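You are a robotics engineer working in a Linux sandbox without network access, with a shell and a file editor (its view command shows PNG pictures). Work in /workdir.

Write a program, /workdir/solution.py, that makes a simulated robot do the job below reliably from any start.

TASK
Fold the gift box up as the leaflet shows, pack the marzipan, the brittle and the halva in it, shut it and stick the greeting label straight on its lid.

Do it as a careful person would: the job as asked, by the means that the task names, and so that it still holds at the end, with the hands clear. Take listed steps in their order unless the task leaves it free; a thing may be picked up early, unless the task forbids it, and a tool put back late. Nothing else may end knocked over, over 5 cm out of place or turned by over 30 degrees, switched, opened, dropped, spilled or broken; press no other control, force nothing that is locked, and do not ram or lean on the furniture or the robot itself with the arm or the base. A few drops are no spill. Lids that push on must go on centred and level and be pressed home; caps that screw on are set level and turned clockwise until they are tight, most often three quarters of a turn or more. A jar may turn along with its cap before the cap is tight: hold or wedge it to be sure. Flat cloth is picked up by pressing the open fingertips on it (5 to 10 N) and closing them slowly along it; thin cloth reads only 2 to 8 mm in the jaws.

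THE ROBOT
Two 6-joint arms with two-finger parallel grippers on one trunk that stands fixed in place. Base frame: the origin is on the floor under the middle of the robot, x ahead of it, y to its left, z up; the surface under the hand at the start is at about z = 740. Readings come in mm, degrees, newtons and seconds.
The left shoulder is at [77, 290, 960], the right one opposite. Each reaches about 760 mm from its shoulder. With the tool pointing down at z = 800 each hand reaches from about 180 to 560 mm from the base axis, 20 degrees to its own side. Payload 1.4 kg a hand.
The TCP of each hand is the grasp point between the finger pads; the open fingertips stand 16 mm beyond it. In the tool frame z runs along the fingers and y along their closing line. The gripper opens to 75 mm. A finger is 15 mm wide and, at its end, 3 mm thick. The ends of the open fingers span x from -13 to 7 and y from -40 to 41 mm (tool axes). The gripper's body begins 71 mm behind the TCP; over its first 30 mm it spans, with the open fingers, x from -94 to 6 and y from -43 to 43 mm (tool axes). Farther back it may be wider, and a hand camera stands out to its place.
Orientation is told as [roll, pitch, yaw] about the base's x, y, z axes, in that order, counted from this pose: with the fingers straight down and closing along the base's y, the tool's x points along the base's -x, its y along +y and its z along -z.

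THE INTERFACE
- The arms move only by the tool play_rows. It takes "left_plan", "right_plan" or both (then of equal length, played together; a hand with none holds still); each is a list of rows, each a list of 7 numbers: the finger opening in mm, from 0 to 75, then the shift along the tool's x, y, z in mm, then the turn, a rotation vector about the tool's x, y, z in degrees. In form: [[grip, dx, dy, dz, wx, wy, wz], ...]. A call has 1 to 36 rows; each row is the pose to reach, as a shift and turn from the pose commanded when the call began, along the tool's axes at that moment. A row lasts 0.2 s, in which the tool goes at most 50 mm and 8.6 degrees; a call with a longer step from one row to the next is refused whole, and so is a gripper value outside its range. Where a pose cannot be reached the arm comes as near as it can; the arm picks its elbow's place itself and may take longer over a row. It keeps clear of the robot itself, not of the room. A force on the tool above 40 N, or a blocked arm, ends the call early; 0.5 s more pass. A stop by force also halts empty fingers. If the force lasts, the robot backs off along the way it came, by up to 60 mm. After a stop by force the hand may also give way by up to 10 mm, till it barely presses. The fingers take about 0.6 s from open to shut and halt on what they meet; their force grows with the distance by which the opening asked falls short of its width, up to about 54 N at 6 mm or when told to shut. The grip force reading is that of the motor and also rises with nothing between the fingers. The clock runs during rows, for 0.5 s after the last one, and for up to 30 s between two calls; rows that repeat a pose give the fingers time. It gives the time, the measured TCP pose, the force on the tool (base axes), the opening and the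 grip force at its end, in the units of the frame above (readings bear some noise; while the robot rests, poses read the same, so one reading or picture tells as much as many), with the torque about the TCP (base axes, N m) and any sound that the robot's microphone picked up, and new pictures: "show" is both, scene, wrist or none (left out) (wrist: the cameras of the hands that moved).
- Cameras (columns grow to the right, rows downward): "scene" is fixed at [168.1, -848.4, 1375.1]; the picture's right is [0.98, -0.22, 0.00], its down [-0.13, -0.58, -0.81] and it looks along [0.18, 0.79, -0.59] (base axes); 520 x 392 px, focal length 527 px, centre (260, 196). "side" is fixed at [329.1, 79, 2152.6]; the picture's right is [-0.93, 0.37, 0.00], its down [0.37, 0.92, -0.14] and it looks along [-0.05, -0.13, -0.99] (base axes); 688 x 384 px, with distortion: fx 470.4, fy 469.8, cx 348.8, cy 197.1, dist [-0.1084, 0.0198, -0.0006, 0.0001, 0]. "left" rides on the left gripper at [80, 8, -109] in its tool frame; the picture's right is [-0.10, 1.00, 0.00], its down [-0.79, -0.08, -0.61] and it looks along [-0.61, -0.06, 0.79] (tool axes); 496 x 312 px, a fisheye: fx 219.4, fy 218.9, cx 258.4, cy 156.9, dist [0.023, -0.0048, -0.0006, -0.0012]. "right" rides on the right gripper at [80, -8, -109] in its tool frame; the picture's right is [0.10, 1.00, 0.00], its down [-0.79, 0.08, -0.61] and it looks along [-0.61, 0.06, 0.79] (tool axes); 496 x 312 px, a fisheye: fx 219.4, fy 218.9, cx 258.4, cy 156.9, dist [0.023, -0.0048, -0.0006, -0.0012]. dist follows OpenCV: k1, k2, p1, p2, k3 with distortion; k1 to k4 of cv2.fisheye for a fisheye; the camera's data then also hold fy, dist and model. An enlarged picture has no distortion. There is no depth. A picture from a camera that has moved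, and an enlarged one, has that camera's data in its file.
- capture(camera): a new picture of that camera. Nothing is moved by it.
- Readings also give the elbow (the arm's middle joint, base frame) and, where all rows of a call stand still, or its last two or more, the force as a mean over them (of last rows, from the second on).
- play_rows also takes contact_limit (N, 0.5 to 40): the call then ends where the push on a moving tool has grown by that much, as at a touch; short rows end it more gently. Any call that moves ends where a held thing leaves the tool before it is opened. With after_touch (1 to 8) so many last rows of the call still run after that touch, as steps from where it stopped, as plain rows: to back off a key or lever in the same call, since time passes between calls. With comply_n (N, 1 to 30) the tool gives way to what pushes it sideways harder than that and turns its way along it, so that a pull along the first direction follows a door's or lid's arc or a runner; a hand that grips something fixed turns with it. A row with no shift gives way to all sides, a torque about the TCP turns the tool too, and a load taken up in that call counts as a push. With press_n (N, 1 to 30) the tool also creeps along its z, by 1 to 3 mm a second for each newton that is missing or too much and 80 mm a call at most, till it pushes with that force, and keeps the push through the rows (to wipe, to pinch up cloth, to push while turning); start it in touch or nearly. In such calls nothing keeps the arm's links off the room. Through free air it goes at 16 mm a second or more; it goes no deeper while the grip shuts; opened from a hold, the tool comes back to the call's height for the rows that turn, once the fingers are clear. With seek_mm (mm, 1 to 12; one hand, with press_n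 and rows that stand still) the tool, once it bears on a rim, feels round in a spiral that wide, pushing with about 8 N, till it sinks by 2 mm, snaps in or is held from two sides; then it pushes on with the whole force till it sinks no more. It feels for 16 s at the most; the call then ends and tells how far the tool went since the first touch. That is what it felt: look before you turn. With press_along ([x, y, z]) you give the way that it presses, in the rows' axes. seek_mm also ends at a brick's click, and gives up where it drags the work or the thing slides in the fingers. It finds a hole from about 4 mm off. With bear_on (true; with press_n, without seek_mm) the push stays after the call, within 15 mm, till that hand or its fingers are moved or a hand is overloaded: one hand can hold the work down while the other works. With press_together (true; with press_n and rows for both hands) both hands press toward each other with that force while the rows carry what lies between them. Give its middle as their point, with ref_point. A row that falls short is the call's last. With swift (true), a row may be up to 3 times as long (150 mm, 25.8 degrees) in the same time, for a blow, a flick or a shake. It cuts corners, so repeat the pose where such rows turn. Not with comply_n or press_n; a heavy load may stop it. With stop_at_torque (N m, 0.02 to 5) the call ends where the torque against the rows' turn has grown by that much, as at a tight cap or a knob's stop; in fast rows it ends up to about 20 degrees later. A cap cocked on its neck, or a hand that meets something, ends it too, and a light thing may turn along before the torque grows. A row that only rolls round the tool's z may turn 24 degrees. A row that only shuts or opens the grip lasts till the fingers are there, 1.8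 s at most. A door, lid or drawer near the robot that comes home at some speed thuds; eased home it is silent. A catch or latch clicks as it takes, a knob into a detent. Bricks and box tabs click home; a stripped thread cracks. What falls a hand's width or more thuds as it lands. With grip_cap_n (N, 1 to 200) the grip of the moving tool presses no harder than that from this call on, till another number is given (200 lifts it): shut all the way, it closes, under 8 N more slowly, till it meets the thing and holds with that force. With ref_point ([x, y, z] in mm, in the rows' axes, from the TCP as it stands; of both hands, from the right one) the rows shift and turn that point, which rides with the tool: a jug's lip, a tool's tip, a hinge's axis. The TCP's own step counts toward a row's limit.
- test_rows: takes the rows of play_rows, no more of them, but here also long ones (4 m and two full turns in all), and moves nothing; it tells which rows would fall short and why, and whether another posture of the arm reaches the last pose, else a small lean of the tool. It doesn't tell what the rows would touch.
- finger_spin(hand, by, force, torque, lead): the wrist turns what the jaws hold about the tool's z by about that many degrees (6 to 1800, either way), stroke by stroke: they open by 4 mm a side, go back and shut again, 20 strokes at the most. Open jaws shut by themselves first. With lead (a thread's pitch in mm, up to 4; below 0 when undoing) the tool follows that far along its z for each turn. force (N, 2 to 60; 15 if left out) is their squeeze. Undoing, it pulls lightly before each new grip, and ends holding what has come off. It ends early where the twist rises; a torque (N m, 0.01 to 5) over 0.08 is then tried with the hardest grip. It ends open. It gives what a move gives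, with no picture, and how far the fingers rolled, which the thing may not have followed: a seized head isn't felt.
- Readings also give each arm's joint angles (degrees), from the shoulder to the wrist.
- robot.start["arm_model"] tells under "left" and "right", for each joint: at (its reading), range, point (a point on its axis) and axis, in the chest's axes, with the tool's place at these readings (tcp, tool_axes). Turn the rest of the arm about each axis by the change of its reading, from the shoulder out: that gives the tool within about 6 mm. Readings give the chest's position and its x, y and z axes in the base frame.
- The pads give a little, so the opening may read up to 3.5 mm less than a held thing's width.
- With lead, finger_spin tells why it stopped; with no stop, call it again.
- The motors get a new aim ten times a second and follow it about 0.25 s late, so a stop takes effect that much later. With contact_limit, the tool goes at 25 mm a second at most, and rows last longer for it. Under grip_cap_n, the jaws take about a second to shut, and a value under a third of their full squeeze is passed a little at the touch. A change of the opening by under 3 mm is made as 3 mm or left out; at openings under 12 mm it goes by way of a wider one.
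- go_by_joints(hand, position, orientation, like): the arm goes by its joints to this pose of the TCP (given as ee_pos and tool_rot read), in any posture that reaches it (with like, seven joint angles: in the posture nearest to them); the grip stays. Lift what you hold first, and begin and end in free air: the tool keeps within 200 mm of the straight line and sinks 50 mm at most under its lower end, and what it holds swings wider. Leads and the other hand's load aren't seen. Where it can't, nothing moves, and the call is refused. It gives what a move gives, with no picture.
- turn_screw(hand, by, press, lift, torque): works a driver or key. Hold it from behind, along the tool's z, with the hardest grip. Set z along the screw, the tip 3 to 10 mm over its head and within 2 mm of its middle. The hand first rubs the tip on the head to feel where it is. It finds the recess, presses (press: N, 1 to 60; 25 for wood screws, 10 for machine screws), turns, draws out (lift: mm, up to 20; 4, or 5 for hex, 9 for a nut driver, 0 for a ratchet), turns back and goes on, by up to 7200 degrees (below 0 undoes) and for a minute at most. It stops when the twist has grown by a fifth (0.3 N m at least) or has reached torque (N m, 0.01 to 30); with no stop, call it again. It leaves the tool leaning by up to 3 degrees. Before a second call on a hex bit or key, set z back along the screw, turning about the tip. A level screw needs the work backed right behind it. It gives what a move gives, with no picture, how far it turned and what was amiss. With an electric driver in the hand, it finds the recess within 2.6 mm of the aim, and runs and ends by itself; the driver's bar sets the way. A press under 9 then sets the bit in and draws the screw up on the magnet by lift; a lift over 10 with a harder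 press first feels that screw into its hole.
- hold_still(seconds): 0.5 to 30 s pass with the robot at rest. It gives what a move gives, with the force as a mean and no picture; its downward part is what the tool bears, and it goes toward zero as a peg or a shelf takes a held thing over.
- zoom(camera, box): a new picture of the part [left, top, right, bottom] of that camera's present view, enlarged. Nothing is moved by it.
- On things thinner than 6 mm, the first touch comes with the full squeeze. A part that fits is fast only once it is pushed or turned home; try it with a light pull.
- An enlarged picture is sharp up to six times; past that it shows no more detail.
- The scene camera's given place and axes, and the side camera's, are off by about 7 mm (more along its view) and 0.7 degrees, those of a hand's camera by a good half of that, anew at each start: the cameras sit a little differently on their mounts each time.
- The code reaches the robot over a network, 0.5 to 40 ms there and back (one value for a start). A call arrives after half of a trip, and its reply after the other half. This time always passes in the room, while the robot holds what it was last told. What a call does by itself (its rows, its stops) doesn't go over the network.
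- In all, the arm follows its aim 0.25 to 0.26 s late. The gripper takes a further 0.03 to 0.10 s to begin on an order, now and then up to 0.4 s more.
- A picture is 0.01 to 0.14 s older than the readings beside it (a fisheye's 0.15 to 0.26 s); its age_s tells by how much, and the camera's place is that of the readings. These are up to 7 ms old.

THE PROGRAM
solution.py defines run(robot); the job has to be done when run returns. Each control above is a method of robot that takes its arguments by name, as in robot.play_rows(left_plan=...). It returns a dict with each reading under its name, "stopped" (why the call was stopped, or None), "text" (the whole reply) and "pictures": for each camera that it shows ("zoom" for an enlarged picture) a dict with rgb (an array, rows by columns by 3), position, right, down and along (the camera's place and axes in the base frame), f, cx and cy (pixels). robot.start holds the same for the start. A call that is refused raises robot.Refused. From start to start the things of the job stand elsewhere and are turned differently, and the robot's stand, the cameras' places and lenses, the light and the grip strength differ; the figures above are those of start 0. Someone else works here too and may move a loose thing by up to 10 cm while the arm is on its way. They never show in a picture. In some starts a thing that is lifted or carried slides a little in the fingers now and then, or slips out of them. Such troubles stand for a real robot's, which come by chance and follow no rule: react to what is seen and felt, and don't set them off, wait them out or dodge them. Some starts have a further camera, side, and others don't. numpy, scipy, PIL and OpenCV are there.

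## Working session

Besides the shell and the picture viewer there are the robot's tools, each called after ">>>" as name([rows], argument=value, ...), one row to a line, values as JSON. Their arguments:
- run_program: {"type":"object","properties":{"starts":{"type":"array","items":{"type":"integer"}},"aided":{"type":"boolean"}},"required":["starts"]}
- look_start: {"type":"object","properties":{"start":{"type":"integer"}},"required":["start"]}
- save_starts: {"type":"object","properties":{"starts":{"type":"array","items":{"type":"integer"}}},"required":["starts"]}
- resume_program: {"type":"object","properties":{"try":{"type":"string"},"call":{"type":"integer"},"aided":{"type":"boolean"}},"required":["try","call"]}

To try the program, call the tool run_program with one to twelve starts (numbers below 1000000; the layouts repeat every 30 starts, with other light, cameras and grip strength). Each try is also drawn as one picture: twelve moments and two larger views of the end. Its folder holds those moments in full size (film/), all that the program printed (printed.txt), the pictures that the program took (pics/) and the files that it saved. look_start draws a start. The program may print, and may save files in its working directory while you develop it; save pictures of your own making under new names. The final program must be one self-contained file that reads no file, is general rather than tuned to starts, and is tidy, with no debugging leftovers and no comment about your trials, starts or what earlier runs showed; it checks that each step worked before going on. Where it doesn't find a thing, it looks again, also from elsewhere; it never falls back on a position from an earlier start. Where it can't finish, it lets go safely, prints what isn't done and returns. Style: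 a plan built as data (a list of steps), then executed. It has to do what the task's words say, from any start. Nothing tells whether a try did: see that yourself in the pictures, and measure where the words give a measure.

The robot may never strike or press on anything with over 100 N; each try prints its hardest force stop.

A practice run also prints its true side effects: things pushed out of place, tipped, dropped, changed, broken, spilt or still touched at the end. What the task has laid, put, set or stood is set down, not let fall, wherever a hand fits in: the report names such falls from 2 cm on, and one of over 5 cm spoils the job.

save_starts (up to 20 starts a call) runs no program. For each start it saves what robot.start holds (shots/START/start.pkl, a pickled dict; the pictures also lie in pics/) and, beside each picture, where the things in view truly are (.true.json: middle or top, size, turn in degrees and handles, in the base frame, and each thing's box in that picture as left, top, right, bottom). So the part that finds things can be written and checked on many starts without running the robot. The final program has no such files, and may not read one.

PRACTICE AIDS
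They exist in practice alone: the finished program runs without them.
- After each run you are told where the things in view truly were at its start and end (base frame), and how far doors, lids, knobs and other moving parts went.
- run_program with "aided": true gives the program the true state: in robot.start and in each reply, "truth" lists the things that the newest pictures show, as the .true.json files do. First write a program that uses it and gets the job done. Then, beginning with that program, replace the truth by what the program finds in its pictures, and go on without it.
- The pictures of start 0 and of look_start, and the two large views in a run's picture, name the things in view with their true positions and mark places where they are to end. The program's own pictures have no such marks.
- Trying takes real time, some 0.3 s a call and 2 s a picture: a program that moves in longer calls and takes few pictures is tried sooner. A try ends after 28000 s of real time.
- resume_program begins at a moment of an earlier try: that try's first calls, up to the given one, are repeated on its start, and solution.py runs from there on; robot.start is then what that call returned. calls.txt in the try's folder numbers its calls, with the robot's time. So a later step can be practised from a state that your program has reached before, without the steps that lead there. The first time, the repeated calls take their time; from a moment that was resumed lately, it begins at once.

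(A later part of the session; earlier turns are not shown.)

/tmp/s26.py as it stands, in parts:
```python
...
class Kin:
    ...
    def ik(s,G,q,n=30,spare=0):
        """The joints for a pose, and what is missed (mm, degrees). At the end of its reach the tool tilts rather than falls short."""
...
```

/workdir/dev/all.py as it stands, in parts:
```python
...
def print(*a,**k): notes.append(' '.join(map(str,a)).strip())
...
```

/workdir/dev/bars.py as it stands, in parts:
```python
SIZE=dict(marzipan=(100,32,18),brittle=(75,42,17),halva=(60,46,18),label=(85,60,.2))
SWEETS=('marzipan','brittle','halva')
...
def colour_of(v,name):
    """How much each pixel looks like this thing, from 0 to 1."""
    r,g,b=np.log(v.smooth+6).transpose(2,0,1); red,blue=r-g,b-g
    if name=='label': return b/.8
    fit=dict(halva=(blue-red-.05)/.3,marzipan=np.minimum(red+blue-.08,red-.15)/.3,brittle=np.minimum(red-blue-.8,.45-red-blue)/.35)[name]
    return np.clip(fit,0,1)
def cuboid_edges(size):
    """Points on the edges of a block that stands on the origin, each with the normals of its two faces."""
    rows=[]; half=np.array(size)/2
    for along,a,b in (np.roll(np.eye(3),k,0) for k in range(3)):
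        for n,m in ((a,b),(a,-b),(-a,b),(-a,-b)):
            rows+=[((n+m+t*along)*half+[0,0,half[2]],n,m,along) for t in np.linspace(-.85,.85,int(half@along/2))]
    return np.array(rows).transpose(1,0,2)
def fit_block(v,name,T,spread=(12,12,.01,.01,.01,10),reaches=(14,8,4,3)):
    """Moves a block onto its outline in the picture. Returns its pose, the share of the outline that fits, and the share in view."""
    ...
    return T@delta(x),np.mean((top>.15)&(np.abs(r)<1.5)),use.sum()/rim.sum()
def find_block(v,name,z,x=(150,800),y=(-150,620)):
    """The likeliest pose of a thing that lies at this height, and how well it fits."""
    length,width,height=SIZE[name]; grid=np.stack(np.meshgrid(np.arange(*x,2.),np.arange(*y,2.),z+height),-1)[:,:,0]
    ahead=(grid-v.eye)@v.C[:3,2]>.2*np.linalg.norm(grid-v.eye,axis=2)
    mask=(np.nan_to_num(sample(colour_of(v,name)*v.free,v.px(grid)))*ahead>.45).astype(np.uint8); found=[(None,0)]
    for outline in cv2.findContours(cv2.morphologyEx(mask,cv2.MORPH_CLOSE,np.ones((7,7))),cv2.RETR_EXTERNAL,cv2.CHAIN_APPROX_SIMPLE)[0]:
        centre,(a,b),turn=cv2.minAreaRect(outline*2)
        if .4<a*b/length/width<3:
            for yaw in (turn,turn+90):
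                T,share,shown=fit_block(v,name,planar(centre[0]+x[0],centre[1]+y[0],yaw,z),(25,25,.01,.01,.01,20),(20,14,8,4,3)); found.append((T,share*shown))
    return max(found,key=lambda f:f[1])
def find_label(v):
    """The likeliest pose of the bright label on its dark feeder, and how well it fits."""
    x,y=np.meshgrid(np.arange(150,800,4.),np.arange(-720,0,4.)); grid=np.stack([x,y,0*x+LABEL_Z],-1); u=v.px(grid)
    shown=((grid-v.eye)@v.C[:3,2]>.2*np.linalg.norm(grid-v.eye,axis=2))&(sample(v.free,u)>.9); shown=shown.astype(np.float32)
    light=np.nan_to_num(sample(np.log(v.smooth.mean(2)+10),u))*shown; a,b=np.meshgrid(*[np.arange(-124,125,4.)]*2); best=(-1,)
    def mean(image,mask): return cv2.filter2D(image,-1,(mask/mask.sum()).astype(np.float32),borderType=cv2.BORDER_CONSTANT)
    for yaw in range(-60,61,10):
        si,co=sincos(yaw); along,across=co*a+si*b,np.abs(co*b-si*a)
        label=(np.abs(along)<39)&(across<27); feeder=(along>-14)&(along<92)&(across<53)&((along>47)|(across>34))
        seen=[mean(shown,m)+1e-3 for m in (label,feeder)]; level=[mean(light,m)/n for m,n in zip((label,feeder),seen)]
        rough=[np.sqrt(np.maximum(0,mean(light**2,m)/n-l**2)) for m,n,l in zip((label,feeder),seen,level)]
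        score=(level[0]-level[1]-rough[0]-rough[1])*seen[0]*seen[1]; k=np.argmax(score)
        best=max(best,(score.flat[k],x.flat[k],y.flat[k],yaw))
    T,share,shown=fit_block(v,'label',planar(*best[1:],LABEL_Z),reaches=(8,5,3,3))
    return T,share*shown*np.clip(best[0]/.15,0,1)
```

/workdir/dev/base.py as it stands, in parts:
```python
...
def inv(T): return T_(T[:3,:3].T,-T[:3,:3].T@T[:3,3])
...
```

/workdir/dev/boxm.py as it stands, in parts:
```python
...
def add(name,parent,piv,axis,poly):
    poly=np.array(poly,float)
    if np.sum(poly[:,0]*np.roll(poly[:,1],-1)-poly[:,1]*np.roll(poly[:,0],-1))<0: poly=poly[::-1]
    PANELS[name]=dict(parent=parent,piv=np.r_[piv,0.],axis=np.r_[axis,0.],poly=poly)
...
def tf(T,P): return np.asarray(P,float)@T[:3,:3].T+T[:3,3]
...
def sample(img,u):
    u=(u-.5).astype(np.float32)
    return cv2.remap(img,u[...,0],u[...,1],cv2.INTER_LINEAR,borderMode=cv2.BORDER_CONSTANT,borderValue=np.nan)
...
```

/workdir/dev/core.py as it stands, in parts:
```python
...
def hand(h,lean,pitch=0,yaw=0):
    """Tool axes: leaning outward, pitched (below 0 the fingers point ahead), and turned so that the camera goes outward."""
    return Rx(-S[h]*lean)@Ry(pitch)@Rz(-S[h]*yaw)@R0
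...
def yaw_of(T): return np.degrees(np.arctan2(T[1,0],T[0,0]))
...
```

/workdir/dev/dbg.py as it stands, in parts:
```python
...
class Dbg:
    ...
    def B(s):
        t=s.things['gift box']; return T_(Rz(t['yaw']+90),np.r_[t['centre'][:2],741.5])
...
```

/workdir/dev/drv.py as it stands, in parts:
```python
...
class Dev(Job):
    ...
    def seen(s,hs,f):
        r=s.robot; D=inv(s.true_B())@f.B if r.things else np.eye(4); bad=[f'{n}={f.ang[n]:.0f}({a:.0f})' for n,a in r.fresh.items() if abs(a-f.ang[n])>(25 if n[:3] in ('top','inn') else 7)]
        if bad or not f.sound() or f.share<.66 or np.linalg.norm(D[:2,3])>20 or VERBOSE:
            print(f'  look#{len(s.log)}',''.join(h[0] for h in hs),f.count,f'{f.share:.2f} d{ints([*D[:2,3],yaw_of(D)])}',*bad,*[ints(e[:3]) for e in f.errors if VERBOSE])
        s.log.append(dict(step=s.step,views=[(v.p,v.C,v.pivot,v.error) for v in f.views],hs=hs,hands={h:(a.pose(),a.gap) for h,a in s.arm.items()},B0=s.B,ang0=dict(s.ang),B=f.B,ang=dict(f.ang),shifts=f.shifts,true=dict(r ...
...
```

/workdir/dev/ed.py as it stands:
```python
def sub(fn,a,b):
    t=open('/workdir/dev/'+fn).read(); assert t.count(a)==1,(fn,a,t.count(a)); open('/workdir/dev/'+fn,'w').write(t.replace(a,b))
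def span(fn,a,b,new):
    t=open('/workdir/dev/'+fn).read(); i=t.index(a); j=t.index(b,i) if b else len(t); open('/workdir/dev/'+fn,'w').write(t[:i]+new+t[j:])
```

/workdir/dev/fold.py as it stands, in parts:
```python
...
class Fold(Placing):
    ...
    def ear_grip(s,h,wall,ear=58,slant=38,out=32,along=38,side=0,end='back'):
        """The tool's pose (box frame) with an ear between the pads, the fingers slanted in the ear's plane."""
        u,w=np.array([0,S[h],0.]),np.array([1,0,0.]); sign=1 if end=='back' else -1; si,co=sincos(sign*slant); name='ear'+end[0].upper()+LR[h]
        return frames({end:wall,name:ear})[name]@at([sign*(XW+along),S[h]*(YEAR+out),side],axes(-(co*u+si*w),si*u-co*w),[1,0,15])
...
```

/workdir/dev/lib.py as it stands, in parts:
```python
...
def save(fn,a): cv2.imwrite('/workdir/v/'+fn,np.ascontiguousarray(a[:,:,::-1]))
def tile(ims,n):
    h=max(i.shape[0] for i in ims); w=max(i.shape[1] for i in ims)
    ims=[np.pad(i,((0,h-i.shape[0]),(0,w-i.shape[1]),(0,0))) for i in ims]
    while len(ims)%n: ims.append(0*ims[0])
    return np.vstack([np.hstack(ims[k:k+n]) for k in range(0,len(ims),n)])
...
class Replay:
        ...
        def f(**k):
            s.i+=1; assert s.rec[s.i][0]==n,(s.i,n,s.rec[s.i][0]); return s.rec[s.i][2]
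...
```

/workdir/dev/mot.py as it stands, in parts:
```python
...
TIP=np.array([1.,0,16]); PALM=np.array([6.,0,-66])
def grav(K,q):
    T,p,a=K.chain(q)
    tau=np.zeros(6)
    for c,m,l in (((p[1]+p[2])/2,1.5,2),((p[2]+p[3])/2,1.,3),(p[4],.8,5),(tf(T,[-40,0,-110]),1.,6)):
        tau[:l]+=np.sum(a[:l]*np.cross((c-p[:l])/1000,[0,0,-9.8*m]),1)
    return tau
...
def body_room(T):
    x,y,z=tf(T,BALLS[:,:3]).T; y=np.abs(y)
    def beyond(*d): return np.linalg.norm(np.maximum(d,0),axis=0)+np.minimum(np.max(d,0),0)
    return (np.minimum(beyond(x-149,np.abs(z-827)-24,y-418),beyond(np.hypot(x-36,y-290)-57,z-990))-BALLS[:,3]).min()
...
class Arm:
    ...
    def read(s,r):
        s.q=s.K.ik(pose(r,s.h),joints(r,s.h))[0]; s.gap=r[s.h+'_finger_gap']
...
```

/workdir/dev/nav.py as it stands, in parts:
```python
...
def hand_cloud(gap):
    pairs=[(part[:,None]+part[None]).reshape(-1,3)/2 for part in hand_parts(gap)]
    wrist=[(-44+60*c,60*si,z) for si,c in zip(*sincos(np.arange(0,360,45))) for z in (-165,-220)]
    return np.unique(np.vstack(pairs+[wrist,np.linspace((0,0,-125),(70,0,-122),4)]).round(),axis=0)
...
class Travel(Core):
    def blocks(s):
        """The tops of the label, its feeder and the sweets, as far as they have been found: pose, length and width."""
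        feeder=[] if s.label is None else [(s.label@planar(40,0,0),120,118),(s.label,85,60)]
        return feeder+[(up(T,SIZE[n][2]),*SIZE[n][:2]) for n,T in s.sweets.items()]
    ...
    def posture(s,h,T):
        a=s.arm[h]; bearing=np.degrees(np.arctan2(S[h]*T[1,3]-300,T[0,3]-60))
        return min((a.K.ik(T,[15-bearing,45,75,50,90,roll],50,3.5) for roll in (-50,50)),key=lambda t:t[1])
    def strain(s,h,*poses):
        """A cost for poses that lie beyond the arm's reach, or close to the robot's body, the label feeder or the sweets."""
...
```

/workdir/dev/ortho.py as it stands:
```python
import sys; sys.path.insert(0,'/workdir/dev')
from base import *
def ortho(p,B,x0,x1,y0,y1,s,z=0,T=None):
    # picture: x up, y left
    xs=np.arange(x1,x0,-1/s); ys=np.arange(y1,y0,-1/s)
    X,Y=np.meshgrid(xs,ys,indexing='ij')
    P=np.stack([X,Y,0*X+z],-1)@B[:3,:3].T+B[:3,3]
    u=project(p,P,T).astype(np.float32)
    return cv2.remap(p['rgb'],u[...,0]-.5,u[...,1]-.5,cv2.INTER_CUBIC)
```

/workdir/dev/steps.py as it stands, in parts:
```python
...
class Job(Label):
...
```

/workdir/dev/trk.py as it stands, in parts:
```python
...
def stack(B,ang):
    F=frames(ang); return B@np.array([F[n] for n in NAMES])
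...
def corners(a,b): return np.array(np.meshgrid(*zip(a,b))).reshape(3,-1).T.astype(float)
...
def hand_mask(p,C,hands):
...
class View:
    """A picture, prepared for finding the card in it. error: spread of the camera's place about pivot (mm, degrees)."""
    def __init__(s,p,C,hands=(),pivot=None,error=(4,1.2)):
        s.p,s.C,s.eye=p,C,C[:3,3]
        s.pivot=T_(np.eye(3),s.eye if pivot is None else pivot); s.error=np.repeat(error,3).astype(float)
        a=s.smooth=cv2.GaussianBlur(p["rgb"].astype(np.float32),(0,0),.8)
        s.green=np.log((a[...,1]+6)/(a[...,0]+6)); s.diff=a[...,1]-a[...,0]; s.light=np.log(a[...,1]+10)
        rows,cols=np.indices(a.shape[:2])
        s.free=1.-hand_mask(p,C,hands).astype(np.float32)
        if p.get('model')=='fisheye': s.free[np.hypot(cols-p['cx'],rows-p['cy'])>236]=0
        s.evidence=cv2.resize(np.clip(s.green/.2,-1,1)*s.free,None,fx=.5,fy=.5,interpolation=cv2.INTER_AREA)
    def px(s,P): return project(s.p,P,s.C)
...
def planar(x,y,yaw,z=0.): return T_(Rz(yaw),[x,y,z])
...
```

```bash
cd /workdir && cat dev/place.py; cat > dev/qq.py <<'E'
"""qq.py RUN STEP HAND: joints along the trail"""
exec(open('/workdir/dev/lib.py').read())
run=glob.glob(f'/workdir/runs/{sys.argv[1]}*')[0]; tr=pickle.load(open(run+'/trail.pkl','rb')); d=pickle.load(open(sorted(glob.glob(run+'/state*.pkl'))[0],'rb')); h=sys.argv[3]
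K=Kin.__new__(Kin); K.__dict__.update(d['arm'][h]['K']); q=d['arm'][h]['q']; print(K.rng.T, d['arm'][h]['off'].round(1), d['arm'][h]['dead'].round(2))
for i,t in enumerate([t for t in tr if t[0].startswith(sys.argv[2]) and t[1]==h]):
    q,e=K.ik(t[3],q)
    if i%int(sys.argv[4])==0: print(t[7],tf(inv(t[6])@t[3],TIP).round(),q.round(),round(e,1),grav(K,q)[1:3].round(1))
E
python3 dev/qq.py 178 16 left 5 | head -16; python3 dev/qq.py 179 7 right 3 | tail -6
```

```text
def rectangle(T,length,width): return tf(T,[(x,y,0) for x in np.linspace(-length/2,length/2,13) for y in np.linspace(-width/2,width/2,13) if length/2 in(x,-x) or width/2 in(y,-y)])
# The room that the work takes beside the box, clear of each neighbour: from x, to x, out to y (box frame).
FLAT=[(-124,124,153),(-63,63,232),(124,240,142),(240,302,84)]
ROOM=dict(
    flat=dict(feeder=FLAT+[(-20,170,235)],board=FLAT),
    lid=dict(feeder=[(-130,130,150)],board=[(-63,63,100)],sweets=[(-63,63,150)]),
    walls=dict(feeder=[(-63,63,226),(-130,170,215)],board=[(-63,63,232)]),
    right=dict(feeder=[(-16,88,278)],board=[(-63,63,232)]),
    left=dict(feeder=[(-150,150,170)],board=[(-63,63,232),(-16,10,246)],sweets=[(-40,45,262)]))
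class Placing(Finding):
    def clearance(s,places,room):
        near=dict(feeder=np.vstack([rectangle(s.label,85,60),rectangle(s.label@planar(40,0,0),120,118)]),board=rectangle(s.board,250,130),
                  sweets=np.vstack([rectangle(T,*SIZE[n][:2]) for n,T in s.sweets.items()]))
        least=np.full(len(places),99.); si,co=sincos(places[:,2:])
        for name,spans in room.items():
            dx,dy=near[name][:,0]-places[:,:1],near[name][:,1]-places[:,1:2]; x,y=co*dx+si*dy,np.abs(co*dy-si*dx)
            for x0,x1,out in spans:
                a,b=np.maximum(x0-x,x-x1),y-out; least=np.minimum(least,np.where((a>0)&(b>0),np.hypot(a,b),np.maximum(a,b)).min(1))
        return least
    def best_place(s,work,low,high,effort=None):
        """Where to put the box, with x between low and high, so that the work has room; None if it has that already."""
        now=np.array([*s.B[:2,3],yaw_of(s.B)]); low=max(low,s.least_x); high=max(low,high)
        places=np.array([now]+[(x,y,a) for x in np.arange(low,high+1,10) for y in range(-140,101,10) for a in range(-20,21,5)])
        x,y,a=places.T; aside=np.abs(a-5)*2.5+np.abs(y+20)*.6 if work=='lid' else np.abs(a)*.6+np.abs(y)*.1+6*np.maximum(0,np.abs(a)-10)*(work=='walls')
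        cost=3*np.maximum(0,28-s.clearance(places,ROOM[work]))+3*np.maximum(0,4-s.clearance((places+now)/2,dict(board=ROOM[work]['board'])))
        cost+=aside+(x-low)*.2+np.abs(x-np.clip(x,low-8,high+8))*5+np.maximum(0,364+1.3*np.abs(a)-x)*1.2
        cost[0]-=14; best=np.argmin(cost)
        if effort: best=min(np.argsort(cost)[:50],key=lambda i:cost[i]+effort(planar(*places[i],CARD_Z)))
        return planar(*places[best],CARD_Z) if best else None
    def slide_box(s,work,low,high):
        """Takes the box by its front wall, which also sets that wall upright, and slides it to where the next work has room."""
        place=s.best_place(work,low,high)
        if place is None and s.locked: return
        if place is None: place=s.B
        print('   to',ints([*place[:2,3],yaw_of(place)]))
        h='right' if place[1,3]+s.B[1,3]<0 else 'left'
        for g in H: s.let_go(g)
        s.survey(); s.park(OTHER[h]); wall=91
        def grip(depth): return frames({'front':wall})['front']@at([-XL+depth,S[h]*42,0],Ry(-90)@hand(h,15,0,90))
        s.aim(30,**{h:[grip(-70),grip(-20)]}); s.follow({h:[(grip(24),30),(grip(24),0)]},hold=2,kw=dict(grip_cap_n=25)); s.gripping('the front wall',h)
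        s.shift_box(place)
        s.follow({h:[(grip(24),0)]},mm=12,deg=3,hold=2); s.follow({h:[(grip(24),30)]*3+[(grip(-60),30)]},mm=20,kw=dict(grip_cap_n=200)); s.survey()
[[-148.  -88.    2.  -88.    2. -118.]
 [ 173.  118.  175.   88.  178.  118.]] [ 0.7 -0.6 -0.  -1.6  1.1  2.3] [0.3 1.1 0.9 0.8 0.7 0.6]
183 [-25. 162. 176.] [ 31.  40.  59.  74.  73. -46.] 0.0 [12.1  6.2]
183 [-11. 173. 152.] [ 22.  40.  68.  62.  60. -23.] 0.0 [12.1  6.2]
183 [  4. 185. 129.] [15. 37. 85. 40. 50.  5.] 0.0 [11.7  6.2]
183 [ 10. 190.  75.] [12. 41. 96. 20. 48. 18.] 0.0 [11.7  5.7]
185 [ 42. 182.  67.] [13. 52. 77. 34. 47. 15.] 0.0 [13.2  5.9]
185 [ 82. 172.  54.] [14. 75. 35. 60. 46. 11.] 0.0 [15.1  6.2]
185 [ 88. 138.  29.] [18. 88. 14. 66. 47. 15.] 0.7 [15.5  6.3]
195 [ 84. 127.  22.] [19. 89. 14. 65. 46. 16.] 0.4 [15.5  6.3]
205 [ 53. 124.  35.] [19. 63. 65. 33. 45. 20.] 0.0 [14.2  6. ]
220 [ 35. 102.  36.] [23. 49. 99. -6. 55. 37.] 0.0 [12.3  5.4]
230 [37. 70. 25.] [ 32.  47. 112. -31.  74.  46.] 0.0 [11.6  4.9]
246 [44. 61. 17.] [ 35.  48. 113. -39.  83.  47.] 0.0 [11.6  4.7]
256 [27. 95. 24.] [ 25.  48. 105. -16.  57.  40.] 0.0 [12.   5.1]
271 [ 41. 118.  32.] [ 21.  48. 102. -11.  55.  37.] 0.0 [12.1  5.3]Traceback (most recent call last):
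  File "/workdir/dev/qq.py", line 3, in <module>
    run=glob.glob(f'/workdir/runs/{sys.argv[1]}*')[0]; tr=pickle.load(open(run+'/trail.pkl','rb')); d=pickle.load(open(sorted(glob.glob(run+'/state*.pkl'))[0],'rb')); h=sys.argv[3]
                                                                                                                       ~~~~~~~~~~~~~~~~~~~~~~~~~~~~~~~~~~~~^^^
IndexError: list index out of range
```

```bash
cd /workdir && python3 - <<'E'
from PIL import Image
import glob
print(sorted(glob.glob('/workdir/runs/179_start9/film/*')))
im=Image.open('/workdir/runs/179_start9/film.png'); print(im.size); w,h=im.size; im.crop((0,int(h*.55),w,h)).resize((1300,int(h*.45*1300/w))).save('/workdir/v/a.png')
E
```

```text
['/workdir/runs/179_start9/film/00_0s.png', '/workdir/runs/179_start9/film/01_29s.png', '/workdir/runs/179_start9/film/02_62s.png', '/workdir/runs/179_start9/film/03_85s.png', '/workdir/runs/179_start9/film/04_113s.png', '/workdir/runs/179_start9/film/05_149s.png', '/workdir/runs/179_start9/film/06_165s.png', '/workdir/runs/179_start9/film/07_170s.png', '/workdir/runs/179_start9/film/08_175s.png', '/workdir/runs/179_start9/film/09_180s.png', '/workdir/runs/179_start9/film/10_187s.png', '/workdir/runs/179_start9/film/11_201s.png']
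(1280, 1000)
```

View /workdir/v/a.png

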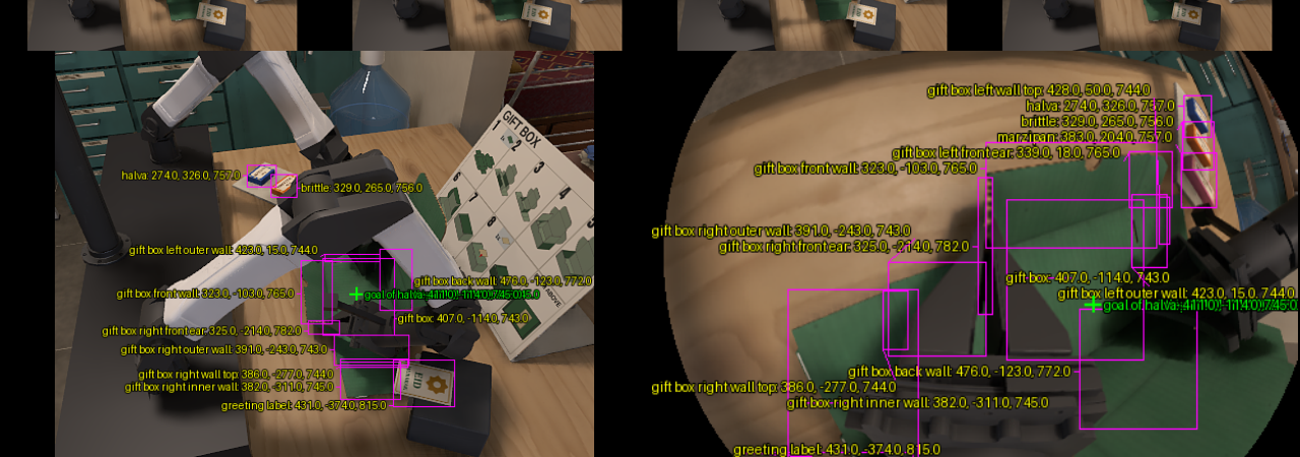

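```bash
cd /workdir && cat > dev/st.py <<'E'
import os,sys,glob,pickle
exec(''.join(open('/workdir/dev/'+f+'.py').read() for f in 'base boxm vis kin mot trk bars core nav place fold side pack lid label steps'.split()))
def ints(v): return ','.join(f'{x:.0f}' for x in v)
def state(run,n):
    d=pickle.load(open(glob.glob(f'/workdir/runs/{run}*')[0]+f'/state{n}.pkl','rb')); s=Job.__new__(Job); s.arm={}
    for h,v in d.pop('arm').items():
        a=s.arm[h]=Arm.__new__(Arm); a.__dict__.update(v); a.K=Kin.__new__(Kin); a.K.__dict__.update(v['K'])
    s.__dict__.update(d); return s
E
cat > /tmp/a.py <<'E'
exec(open('/workdir/dev/st.py').read())
for r in ('174_start9','174_start4'):
    s=state(r,6); print(r,ints([*s.B[:2,3],yaw_of(s.B)]),ints(s.label[:3,3]),s.things['greeting label']['centre'],s.things['label feeder']['centre'],s.things['label feeder']['size'],s.ang['earFR'])
    for h in H:
      for slant in (10,5,0,-5,-10):
        def near(T):
            return min(np.c_[np.abs(P[:,:2])-np.divide(size,2),P[:,2]].max(1).min() for top,*size in s.blocks() for P in [tf(inv(top)@T,hand_cloud(0))])
        g=lambda w:s.B@s.ear_grip(h,w,58,slant,33,40,end='front')
        print(h,slant,round(s.strain(h,g(0),g(45+.7*slant))-slant),[(w,round(near(g(w))),round(s.posture(h,g(w))[1],1),round(body_room(g(w)))) for w in (0,30,38,47+.7*slant)])
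E
python3 /tmp/a.py; grep "^to" runs/174_start9/log.txt runs/174_start4/log.txt | head -8
```

```text
174_start9 406,-112,-8 434,-378,815 [431.0, -374.0, 815.0] [467.0, -394.0, 777.0] [120.0, 118.0, 75.0] 0.0
left 10 13 [(0, 57, np.float64(0.0), 46), (30, 69, np.float64(0.0), 143), (38, 71, np.float64(0.0), 170), (54.0, 79, np.float64(1.5), 182)]
left 5 27 [(0, 59, np.float64(0.0), 59), (30, 67, np.float64(0.0), 156), (38, 67, np.float64(0.0), 172), (50.5, 79, np.float64(1.8), 180)]
left 0 43 [(0, 57, np.float64(0.0), 72), (30, 64, np.float64(0.0), 168), (38, 69, np.float64(0.0), 173), (47.0, 78, np.float64(2.2), 178)]
left -5 59 [(0, 52, np.float64(0.0), 86), (30, 65, np.float64(0.0), 169), (38, 73, np.float64(1.2), 173), (43.5, 78, np.float64(2.7), 177)]
left -10 76 [(0, 51, np.float64(0.0), 100), (30, 69, np.float64(0.5), 170), (38, 77, np.float64(2.6), 174), (40.0, 79, np.float64(3.2), 176)]
right 10 49 [(0, 59, np.float64(0.0), -2), (30, 14, np.float64(0.0), 99), (38, 5, np.float64(0.0), 125), (54.0, 7, np.float64(0.0), 139)]
right 5 9 [(0, 51, np.float64(0.0), 11), (30, 10, np.float64(0.0), 110), (38, 7, np.float64(0.0), 129), (50.5, 7, np.float64(0.0), 138)]
right 0 24 [(0, 44, np.float64(0.0), 24), (30, 10, np.float64(0.0), 121), (38, 12, np.float64(0.0), 130), (47.0, 0, np.float64(0.0), 136)]
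right -5 62 [(0, 37, np.float64(0.0), 37), (30, 16, np.float64(0.0), 126), (38, 7, np.float64(0.0), 131), (43.5, -7, np.float64(0.0), 134)]
right -10 100 [(0, 31, np.float64(0.0), 50), (30, 12, np.float64(0.0), 127), (38, -8, np.float64(0.0), 132), (40.0, -13, np.float64(0.0), 133)]
174_start4 419,-106,-6 506,-384,815 [511.0, -388.0, 815.0] [551.0, -392.0, 777.0] [120.0, 118.0, 75.0] 0.0
left 10 9 [(0, 50, np.float64(0.0), 50), (30, 60, np.float64(0.0), 147), (38, 60, np.float64(0.0), 174), (54.0, 67, np.float64(1.3), 188)]
left 5 23 [(0, 51, np.float64(0.0), 63), (30, 59, np.float64(0.0), 160), (38, 59, np.float64(0.0), 178), (50.5, 64, np.float64(1.7), 186)]
left 0 39 [(0, 51, np.float64(0.0), 76), (30, 59, np.float64(0.0), 173), (38, 63, np.float64(0.0), 178), (47.0, 61, np.float64(2.1), 185)]
left -5 55 [(0, 51, np.float64(0.0), 90), (30, 61, np.float64(0.0), 175), (38, 59, np.float64(1.1), 179), (43.5, 61, np.float64(2.5), 183)]
left -10 72 [(0, 51, np.float64(0.0), 104), (30, 57, np.float64(0.4), 176), (38, 60, np.float64(2.5), 180), (40.0, 60, np.float64(3.0), 182)]
right 10 -4 [(0, 92, np.float64(0.0), 15), (30, 51, np.float64(0.0), 115), (38, 41, np.float64(0.0), 141), (54.0, 14, np.float64(0.0), 158)]
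right 5 -5 [(0, 87, np.float64(0.0), 27), (30, 45, np.float64(0.0), 127), (38, 37, np.float64(0.0), 147), (50.5, 7, np.float64(0.0), 156)]
right 0 24 [(0, 80, np.float64(0.0), 40), (30, 40, np.float64(0.0), 138), (38, 22, np.float64(0.0), 148), (47.0, 0, np.float64(0.2), 154)]
right -5 65 [(0, 71, np.float64(0.0), 54), (30, 26, np.float64(0.0), 145), (38, 7, np.float64(0.0), 149), (43.5, -2, np.float64(0.7), 153)]
right -10 58 [(0, 63, np.float64(0.0), 67), (30, 12, np.float64(0.0), 146), (38, 3, np.float64(0.6), 150), (40.0, 3, np.float64(1.2), 151)]
runs/174_start9/log.txt:to left
runs/174_start9/log.txt:to right 5
runs/174_start9/log.txt:to left
runs/174_start9/log.txt:to right
runs/174_start4/log.txt:to left
runs/174_start4/log.txt:to right 5
runs/174_start4/log.txt:to left
runs/174_start4/log.txt:to right
```

```bash
cd /workdir && cat > /tmp/a.py <<'E'
exec(open('/workdir/dev/lib.py').read())
V=[v for v in pickle.load(open('/workdir/runs/174_start12/views.pkl','rb')) if v[0].startswith(('34','37'))]
out=[]
for v in V[:4]+V[6:11]:
    w=View(v[2],v[3],[(*v[4][h],h==v[1]) for h in H]); t=v[5]['halva']; u=w.px(np.array(t['centre'])+0.); 
    T,sc=find_block(w,'halva',746,(150,800),(-150,560)); T0=planar(*t['centre'][:2],t['yaw'],748); f=fit_block(w,'halva',T0,(12,12,5,.01,.01,10))
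    print(v[0],t['centre'],t['yaw'],round(sc,2),np.round(f[1:],2))
    x,y=np.clip(u,[50,40],[446,272]).astype(int); c=np.repeat(colour_of(w,'halva')[...,None]*255,3,2).astype(np.uint8)
    out.append(cv2.resize(np.vstack([v[2]['rgb'][y-40:y+40,x-50:x+50],c[y-40:y+40,x-50:x+50]]),None,fx=1.7,fy=1.7))
save('a.png',tile(out,9))
E
python3 /tmp/a.py
```

```text
34pick [566.0, 222.0, 757.0] -126.0 0.43 [0 0]
34pick [566.0, 222.0, 757.0] -126.0 0 [0.6 0.6]
34pick [566.0, 222.0, 757.0] -126.0 0.38 [0.5 1. ]
34pick [566.0, 222.0, 757.0] -126.0 0.35 [0.8 1. ]
37pick [566.0, 222.0, 757.0] -126.0 0.43 [0 0]
37pick [566.0, 222.0, 757.0] -126.0 0 [0.6 0.6]
37pick [566.0, 222.0, 757.0] -126.0 0.48 [0.6 0.9]
37pick [566.0, 222.0, 757.0] -126.0 0.37 [0.8 1. ]
37pick [566.0, 222.0, 757.0] -126.0 0.8 [0.8 1. ]
```

View /workdir/v/a.png

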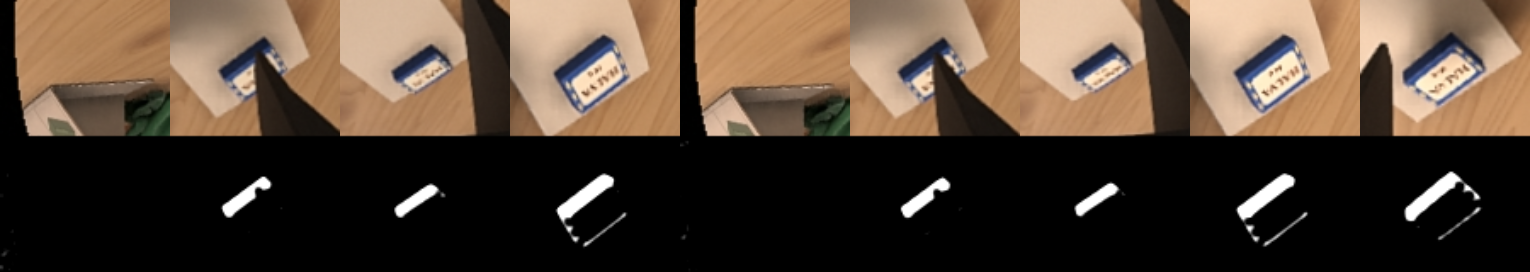

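```bash
cd /workdir && grep -m3 "found\|marz " runs/174_start12/log.txt; grep -h "marz " runs/1[4-7]*/log.txt | sort -u | cut -c1-100 | head -24; cat > dev/mkset.py <<'E'
exec(open('/workdir/dev/lib.py').read())
S_=[]; seen=set()
for f in sorted(glob.glob('/workdir/runs/1[3-9]*/views.pkl'))[::-1]:
    try: V=pickle.load(open(f,'rb'))
    except Exception: continue
    for v in V:
        if v[1]=='left' and ('find_things' in v[0] or 'pick' in v[0]) and len(v)>5 and v[5]:
            k=(f.split('start')[1][:-10],tuple((v[3][:3,3]/15).round()))
            if k not in seen: seen.add(k); S_.append((f.split('/')[3],)+v)
pickle.dump(S_,open('/workdir/v/sweetset.pkl','wb')); print(len(S_),sorted({s[0].split('start')[1] for s in S_}))
E
python3 dev/mkset.py
```

```text
   found marzipan=0.91 brittle=1.00 halva=0.00 label=1.00
   found marzipan=0.91 brittle=1.00 halva=0.52 label=1.00
   found marzipan=0.91 brittle=1.00 halva=0.52 label=1.00
    marz -1,6,0    brit -2,5,1    halv -3,4,0    gree 3,6,1
    marz -3,-2,-2    brit -6,-4,-1    halv -5,-5,-1    gree -13,-3,0
    marz -4,-2,-2    brit -6,-3,-1    halv -50,13,-2    gree -12,-3,0
    marz -4,-2,-3    brit -6,-1,-1    halv -50,13,-2    gree -14,-6,-0
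    marz -5,-2,-3    brit -7,-2,-1    halv -50,14,-3    gree -13,-5,-0
    marz -5,-4,-0    brit -6,1,1    halv -5,1,1    gree -5,4,1
    marz -6,-3,-0    brit -7,1,1    halv -5,0,1    gree -5,4,0
    marz -6,-4,-0    brit -7,0,1    halv -5,0,1    gree -5,4,1
    marz -7,-3,-0    brit -7,1,1    halv -5,1,1    gree -4,3,0
    marz 11,-1,-2    brit 9,-5,-1    halv 8,-7,-1    gree 1,-6,-0
    marz 11,-14,-2    brit 11,-11,-3    halv 11,-8,-3    gree -11,-9,-3
    marz 11,-14,-2    brit 12,-12,-3    halv 11,-9,-3    gree -11,-10,-2
    marz 12,-1,-2    brit 10,-4,-1    halv 8,-7,-1    gree 1,-6,-0
    marz 12,-13,-2    brit 12,-11,-3    halv 11,-8,-3    gree -11,-9,-3
    marz 12,-14,-2    brit 12,-11,-3    halv 11,-9,-3    gree -11,-9,-3
    marz 13,-1,-2    brit 10,-4,-1    halv 9,-8,-1    gree 1,-7,-0
    marz 13,-2,-2    brit 10,-6,-1    halv 8,-7,-1    gree 1,-6,-0
    marz 4,-2,-1    brit 3,-4,-2    halv 143,338,29    gree -9,-7,-1
    marz 4,-7,-0    brit 6,-4,-1    halv 5,-3,-1    gree 3,-4,-0
    marz 9,-8,-0    brit 9,-6,-1    halv 10,-3,-1    gree 7,-3,1
    marz 9,-9,-0    brit 10,-6,-1    halv 10,-4,-1    gree 7,-3,1
    marz 9,-9,-0    brit 10,-7,-1    halv 10,-4,-1    gree 6,-4,1
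125 ['1', '12', '17', '20', '3', '4', '5', '9']
```

```bash
cd /workdir && cat > /tmp/a.py <<'E'
exec(open('/workdir/dev/lib.py').read())
import collections
S_=pickle.load(open('/workdir/v/sweetset.pkl','rb')); D=collections.defaultdict(lambda:collections.defaultdict(list))
for run,step,cam,p,C,hands,things in S_:
    w=View(p,C,[(*hands[h],h==cam) for h in H]); L=np.log(w.smooth+6); ch=np.stack([L[...,0]-L[...,1],L[...,2]-L[...,1]],-1); st=run.split('start')[1]
    m=cv2.erode(hand_mask(p,C,[(*hands[cam],True)]),np.ones((15,15)))>0; D[st]['hand'].append(np.median(ch[m],0)); D[st]['hl'].append([np.median(w.smooth[m][:,1])]*2)
    for n in SWEETS:
        if n not in things: continue
        t=things[n]; T,sh,sw=fit_block(w,n,planar(*t['centre'][:2],t['yaw'],t['centre'][2]-9),(12,12,5,.01,.01,10))
        if sh*sw<.75: continue
        l,wd,hh=SIZE[n]; e=tf(inv(T),w.eye); k=np.argmax(np.abs(e[:2])); q=np.zeros(3); q[k]=np.sign(e[k])*SIZE[n][k]/2; q[2]=9; o=q*[1.6,1.6,0]
        D[st][n].append(ch[tuple(w.px(tf(T,q)).astype(int)[::-1].clip(0,[311,495]))]); D[st]['board'].append(ch[tuple(w.px(tf(T,o)).astype(int)[::-1].clip(0,[311,495]))])
    D[st]['med'].append(np.median(ch[(w.free>0)&(w.smooth[...,1]>90)],0))
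for st,d in D.items(): print(st,*[f'{k[:5]} {np.median(d[k],0).round(2)}' for k in ('hand','hl','board','med')+SWEETS if d[k]])
E
python3 /tmp/a.py
```

```text
5 hand [ 0.2 -0.2] hl [37.2 37.2] board [ 0.1 -0.2] med [ 0.2 -0.4] marzi [ 0.7 -0. ] britt [ 0.7 -0.9] halva [-0.2  0.3]
9 hand [ 0.2 -0.2] hl [29.6 29.6] board [ 0.2 -0.2] med [ 0.3 -0.3] britt [ 0.5 -0.6] halva [-0.1  0.3]
4 hand [ 0.1 -0.2] hl [23.9 23.9] board [ 0.1 -0.2] med [ 0.1 -0.2] marzi [0.7 0. ] britt [ 0.7 -1. ] halva [-0.2  0.3]
3 hand [ 0.2 -0.2] hl [19.1 19.1] board [ 0.1 -0.2] med [ 0.2 -0.2] marzi [0.7 0.1] britt [ 0.8 -1. ] halva [-0.2  0.4]
12 hand [ 0.2 -0.2] hl [25.5 25.5] board [ 0.2 -0.2] med [ 0.3 -0.3] marzi [0.7 0.1] britt [ 0.7 -0.8] halva [-0.2  0.5]
1 hand [ 0.2 -0.2] hl [30.4 30.4] board [ 0.1 -0.2] med [ 0.2 -0.3] marzi [0.7 0. ] britt [ 0.7 -0.9] halva [-0.2  0.4]
20 hand [ 0.2 -0.2] hl [28.2 28.2] board [ 0.1 -0.2] med [ 0.1 -0.2] marzi [0.7 0. ] britt [ 0.7 -0.9] halva [-0.2  0.4]
17 hand [ 0.1 -0.2] hl [29.3 29.3] board [ 0.1 -0.2] med [ 0.2 -0.3] marzi [0.7 0. ] britt [ 0.7 -0.9] halva [-0.2  0.4]
```

```bash
cd /workdir && cat > dev/swt.py <<'E'
exec(open('/workdir/dev/lib.py').read())
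import collections,time
S_=pickle.load(open('/workdir/v/sweetset.pkl','rb')); R=collections.defaultdict(list); t0=time.time(); bad=[]
for i,(run,step,cam,p,C,hands,things) in enumerate(S_):
    w=View(p,C,[(*hands[h],h==cam) for h in H])
    for n in SWEETS:
        if n not in things: continue
        t=things[n]
        if t['centre'][1]<130 or t['tilt']>10 or t['centre'][2]>765: continue
        T0=planar(*t['centre'][:2],t['yaw'],t['centre'][2]-9); u=w.px(tf(T0,corners(-np.array(SIZE[n])*[.5,.5,0],np.array(SIZE[n])*[.5,.5,1])))
        vis=np.nan_to_num(sample(w.free,u[:,None])).mean()*((T0[:3,3]-w.eye)@w.C[:3,2]>0)
        T,sc=find_block(w,n,746,(150,800),(-150,560)); ok=T is not None and np.linalg.norm(T[:2,3]-T0[:2,3])<25 and abs((np.degrees(np.arctan2(T[1,0],T[0,0]))-t['yaw']+90)%180-90)<10
        R[n,vis>.8].append((ok,sc))
        if (vis>.8 and not(ok and sc>.6)) or (not ok and sc>.4): bad.append((i,n[:4],int(ok),round(float(sc),2),round(float(vis),1)))
for k in sorted(R):
    ok,sc=np.array(R[k]).T; ok=ok>0; print(k,len(ok),'good',(ok&(sc>.6)).sum(),'weak',(ok&(sc<=.6)).sum(),'false>.4',(~ok&(sc>.4)).sum(),'maxfalse',round(sc[~ok].max(initial=0),2),'med',np.round(np.quantile(sc[ok],[.1,.5]),2) if ok.any() else '')
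print(round(time.time()-t0),bad[:30])
E
python3 dev/swt.py | cut -c1-300; cp -r dev dev_bak_179
python3 - <<'E'
exec(open('/workdir/dev/ed.py').read())
span('bars.py',"    r,g,b=np.log","def cuboid_edges",'''    r,g,b=np.log(v.smooth+6).transpose(2,0,1)
    if name=='label': return b/.8
    red,blue=(tint-np.median(tint[v.grey]) for tint in (r-g,b-g))
    fit=dict(halva=np.minimum(blue+red/4,(blue-red)/2)/.2-.35,marzipan=np.minimum(red+blue-.1,red-.05)/.3,brittle=np.minimum(red-blue-.47,.45-red-blue)/.35)[name]
    return np.clip(fit,0,1)
''')
sub('trk.py',"        if p.get('model')","        s.grey=cv2.erode(hand_mask(p,C,[hand for hand in hands if hand[2]]),np.ones((15,15)))>0\n        if p.get('model')")
span('bars.py',"def find_block","def find_label",'''def place_block(v,colour,name,middle):
    """The pose near a patch of its colour at which a block's rim and near sides cover most of that colour, and its surroundings least."""
    P,A,B,_=cuboid_edges(SIZE[name]); top=A[:,2]+B[:,2]>0; P,out=P[top][::2],(A+B-[0,0,1])[top][::2]; height=np.array([0,0,SIZE[name][2]])
    steps=np.arange(-1,1.01,.1)*SIZE[name][0]*.6; shifts=np.array([(x,y,0) for x in steps for y in steps]); best=(-np.inf,)
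    for yaw in range(0,180,12):
        T=planar(*middle[:2],yaw,middle[2]); near=(out@tf(inv(T),v.eye)>30)[:,None]
        points=np.vstack([P-2*out,np.where(near,P-height/2,P-2*out),P+9*out-near*height])
        score=np.nan_to_num(sample(colour,v.px(tf(T,points)+shifts[:,None])))@np.repeat([1,1,-1],len(P))
        best=max(best,(score.max(),*(middle+shifts[np.argmax(score)])[:2],yaw))
    return planar(*best[1:],middle[2])
def find_block(v,name,z,x=(150,800),y=(-150,620)):
    """The likeliest pose of a sweet that lies at this height, and how well it fits."""
    length,width,height=SIZE[name]; grid=np.stack(np.meshgrid(np.arange(*x,2.),np.arange(*y,2.),z+height),-1)[:,:,0]
    ahead=(grid-v.eye)@v.C[:3,2]>.2*np.linalg.norm(grid-v.eye,axis=2); colour=colour_of(v,name)*v.free
    mask=(np.nan_to_num(sample(colour,v.px(grid)))*ahead>.45).astype(np.uint8); found=[(None,0)]
    for outline in cv2.findContours(cv2.morphologyEx(mask,cv2.MORPH_CLOSE,np.ones((9,9))),cv2.RETR_EXTERNAL,cv2.CHAIN_APPROX_SIMPLE)[0]:
        centre,(a,b),_=cv2.minAreaRect(outline*2)
        if .1<a*b/length/width<3.5:
            T=place_block(v,cv2.blur(colour,(3,3)),name,np.array([centre[0]+x[0],centre[1]+y[0],z]))
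            T,share,shown=fit_block(v,name,T,(12,12,.01,.01,.01,10),(10,6,4,3)); found.append((T,share*shown))
    return max(found,key=lambda f:f[1])
''')
E
python3 dev/swt.py
```

```text
('brittle', np.False_) 20 good 1 weak 10 false>.4 0 maxfalse 0.0 med [0.4 0.5]
('brittle', np.True_) 66 good 57 weak 1 false>.4 0 maxfalse 0.38 med [0.7 0.9]
('halva', np.False_) 25 good 8 weak 3 false>.4 3 maxfalse 0.43 med [0.5 0.7]
('halva', np.True_) 100 good 68 weak 4 false>.4 7 maxfalse 0.57 med [0.8 0.8]
('marzipan', np.False_) 15 good 5 weak 4 false>.4 0 maxfalse 0.0 med [0.5 0.7]
('marzipan', np.True_) 53 good 42 weak 11 false>.4 0 maxfalse 0.0 med [0.5 0.9]
17 [(1, 'marz', 1, 0.49, 1.0), (3, 'halv', 0, 0.0, 1.0), (7, 'halv', 0, 0.33, 1.0), (8, 'halv', 0, 0.32, 1.0), (10, 'marz', 1, 0.51, 1.0), (25, 'brit', 0, 0.38, 1.0), (28, 'halv', 0, 0.0, 1.0), (29, 'halv', 0, 0.52, 0.9), (30, 'halv', 0, 0.35, 1.0), (31, 'halv', 0, 0.43, 1.0), (33, 'brit', 0, 0.28, 
('brittle', np.False_) 20 good 1 weak 6 false>.4 1 maxfalse 0.8 med [0.4 0.5]
('brittle', np.True_) 66 good 58 weak 2 false>.4 0 maxfalse 0.38 med [0.7 0.9]
('halva', np.False_) 25 good 10 weak 5 false>.4 1 maxfalse 0.43 med [0.5 0.7]
('halva', np.True_) 100 good 92 weak 4 false>.4 1 maxfalse 0.53 med [0.7 0.9]
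('marzipan', np.False_) 15 good 6 weak 4 false>.4 0 maxfalse 0.0 med [0.4 0.6]
('marzipan', np.True_) 53 good 44 weak 9 false>.4 0 maxfalse 0.0 med [0.6 0.9]
30 [(1, 'marz', 1, 0.49, 1.0), (4, 'halv', 0, 0.43, 0.5), (7, 'brit', 0, 0.8, 0.6), (8, 'halv', 1, 0.6, 1.0), (10, 'marz', 1, 0.58, 1.0), (11, 'marz', 1, 0.57, 0.9), (25, 'brit', 0, 0.36, 1.0), (33, 'brit', 1, 0.56, 1.0), (34, 'halv', 0, 0.28, 1.0), (41, 'brit', 0, 0.33, 1.0), (42, 'marz', 1, 0.58, 0.9), (43, 'brit', 0, 0.34, 1.0), (45, 'brit', 0, 0.38, 1.0), (45, 'halv', 0, 0.3, 1.0), (80, 'brit', 1, 0.58, 1.0), (87, 'brit', 0, 0.34, 1.0), (88, 'brit', 0, 0.38, 1.0), (88, 'halv', 0, 0.53, 1.0), (102, 'halv', 1, 0.48, 1.0), (103, 'halv', 1, 0.47, 1.0), (109, 'marz', 1, 0.59, 1.0), (110, 'halv', 1, 0.52, 1.0), (111, 'marz', 1, 0.39, 1.0), (112, 'halv', 0, 0.27, 1.0), (113, 'marz', 1, 0.5, 1.0), (120, 'marz', 1, 0.39, 0.9), (122, 'marz', 1, 0.38, 0.9)]
```

```bash
cd /workdir && cat > /tmp/a.py <<'E'
exec(open('/workdir/dev/lib.py').read())
S_=pickle.load(open('/workdir/v/sweetset.pkl','rb')); out=[]
for i,n in eval(sys.argv[1]):
    n=[k for k in SWEETS if k[0]==n][0]; run,step,cam,p,C,hands,things=S_[i]; w=View(p,C,[(*hands[h],h==cam) for h in H]); t=things[n]
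    T,sc=find_block(w,n,746,(150,800),(-150,560)); u=w.px(np.array(t['centre'])+0.); x,y=np.clip(u,[70,55],[426,257]).astype(int); img=p['rgb'].copy()
    if T is not None:
        for q in w.px(tf(T,cuboid_edges(SIZE[n])[0][::2])).astype(int).clip(0,[495,311]): img[q[1],q[0]]=(0,255,0)
    c=np.repeat(colour_of(w,n)[...,None]*255,3,2).astype(np.uint8); a=cv2.resize(np.vstack([img[y-55:y+55,x-70:x+70],c[y-55:y+55,x-70:x+70]]),None,fx=1.4,fy=1.4); cv2.putText(a,f'{i} {step[:7]} {sc:.2f}',(3,170),0,.45,(255,255,0),1); out.append(a)
save('a.png',tile(out,8))
E
python3 /tmp/a.py "[(1,'m'),(7,'b'),(25,'b'),(34,'h'),(43,'b'),(88,'h'),(102,'h'),(120,'m')]"
```

```text
(no output)
```

View /workdir/v/a.png

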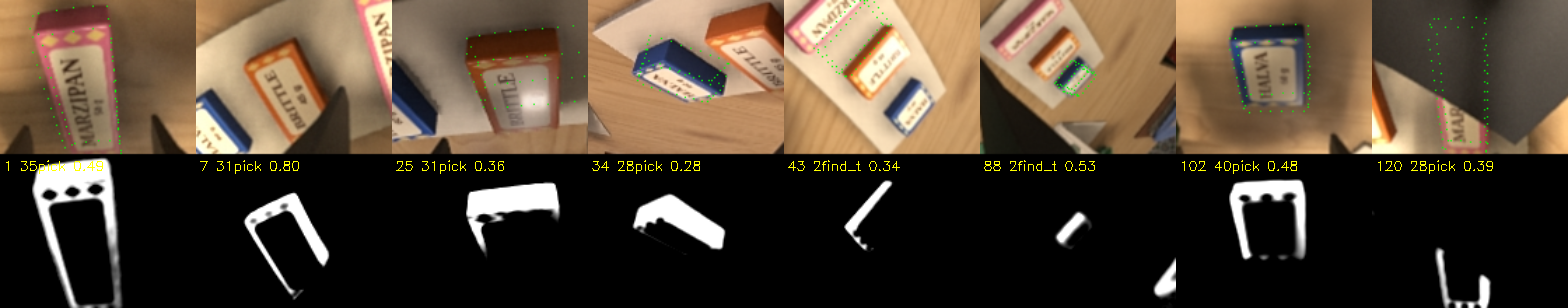

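```bash
cd /workdir && cat > /tmp/a.py <<'E'
exec(open('/workdir/dev/lib.py').read())
S_=pickle.load(open('/workdir/v/sweetset.pkl','rb')); out=[]
for i,n in [(7,'brittle'),(4,'halva'),(88,'halva')]:
    run,step,cam,p,C,hands,things=S_[i]; w=View(p,C,[(*hands[h],h==cam) for h in H]); t=things[n]
    T,sc=find_block(w,n,746,(150,800),(-150,560)); img=p['rgb'].copy(); print(T[:3,3],t['centre'])
    for q in w.px(tf(T,cuboid_edges(SIZE[n])[0])).astype(int).clip(0,[495,311]): img[q[1],q[0]]=(0,255,0)
    out.append(img)
save('a.png',tile(out,3))
E
python3 /tmp/a.py
```

```text
[847.2 383.2 746. ] [281.0, 375.0, 756.0]
[233.8 438.9 746. ] [324.0, 302.0, 757.0]
[653.3 248.  746. ] [655.0, 254.0, 757.0]
```

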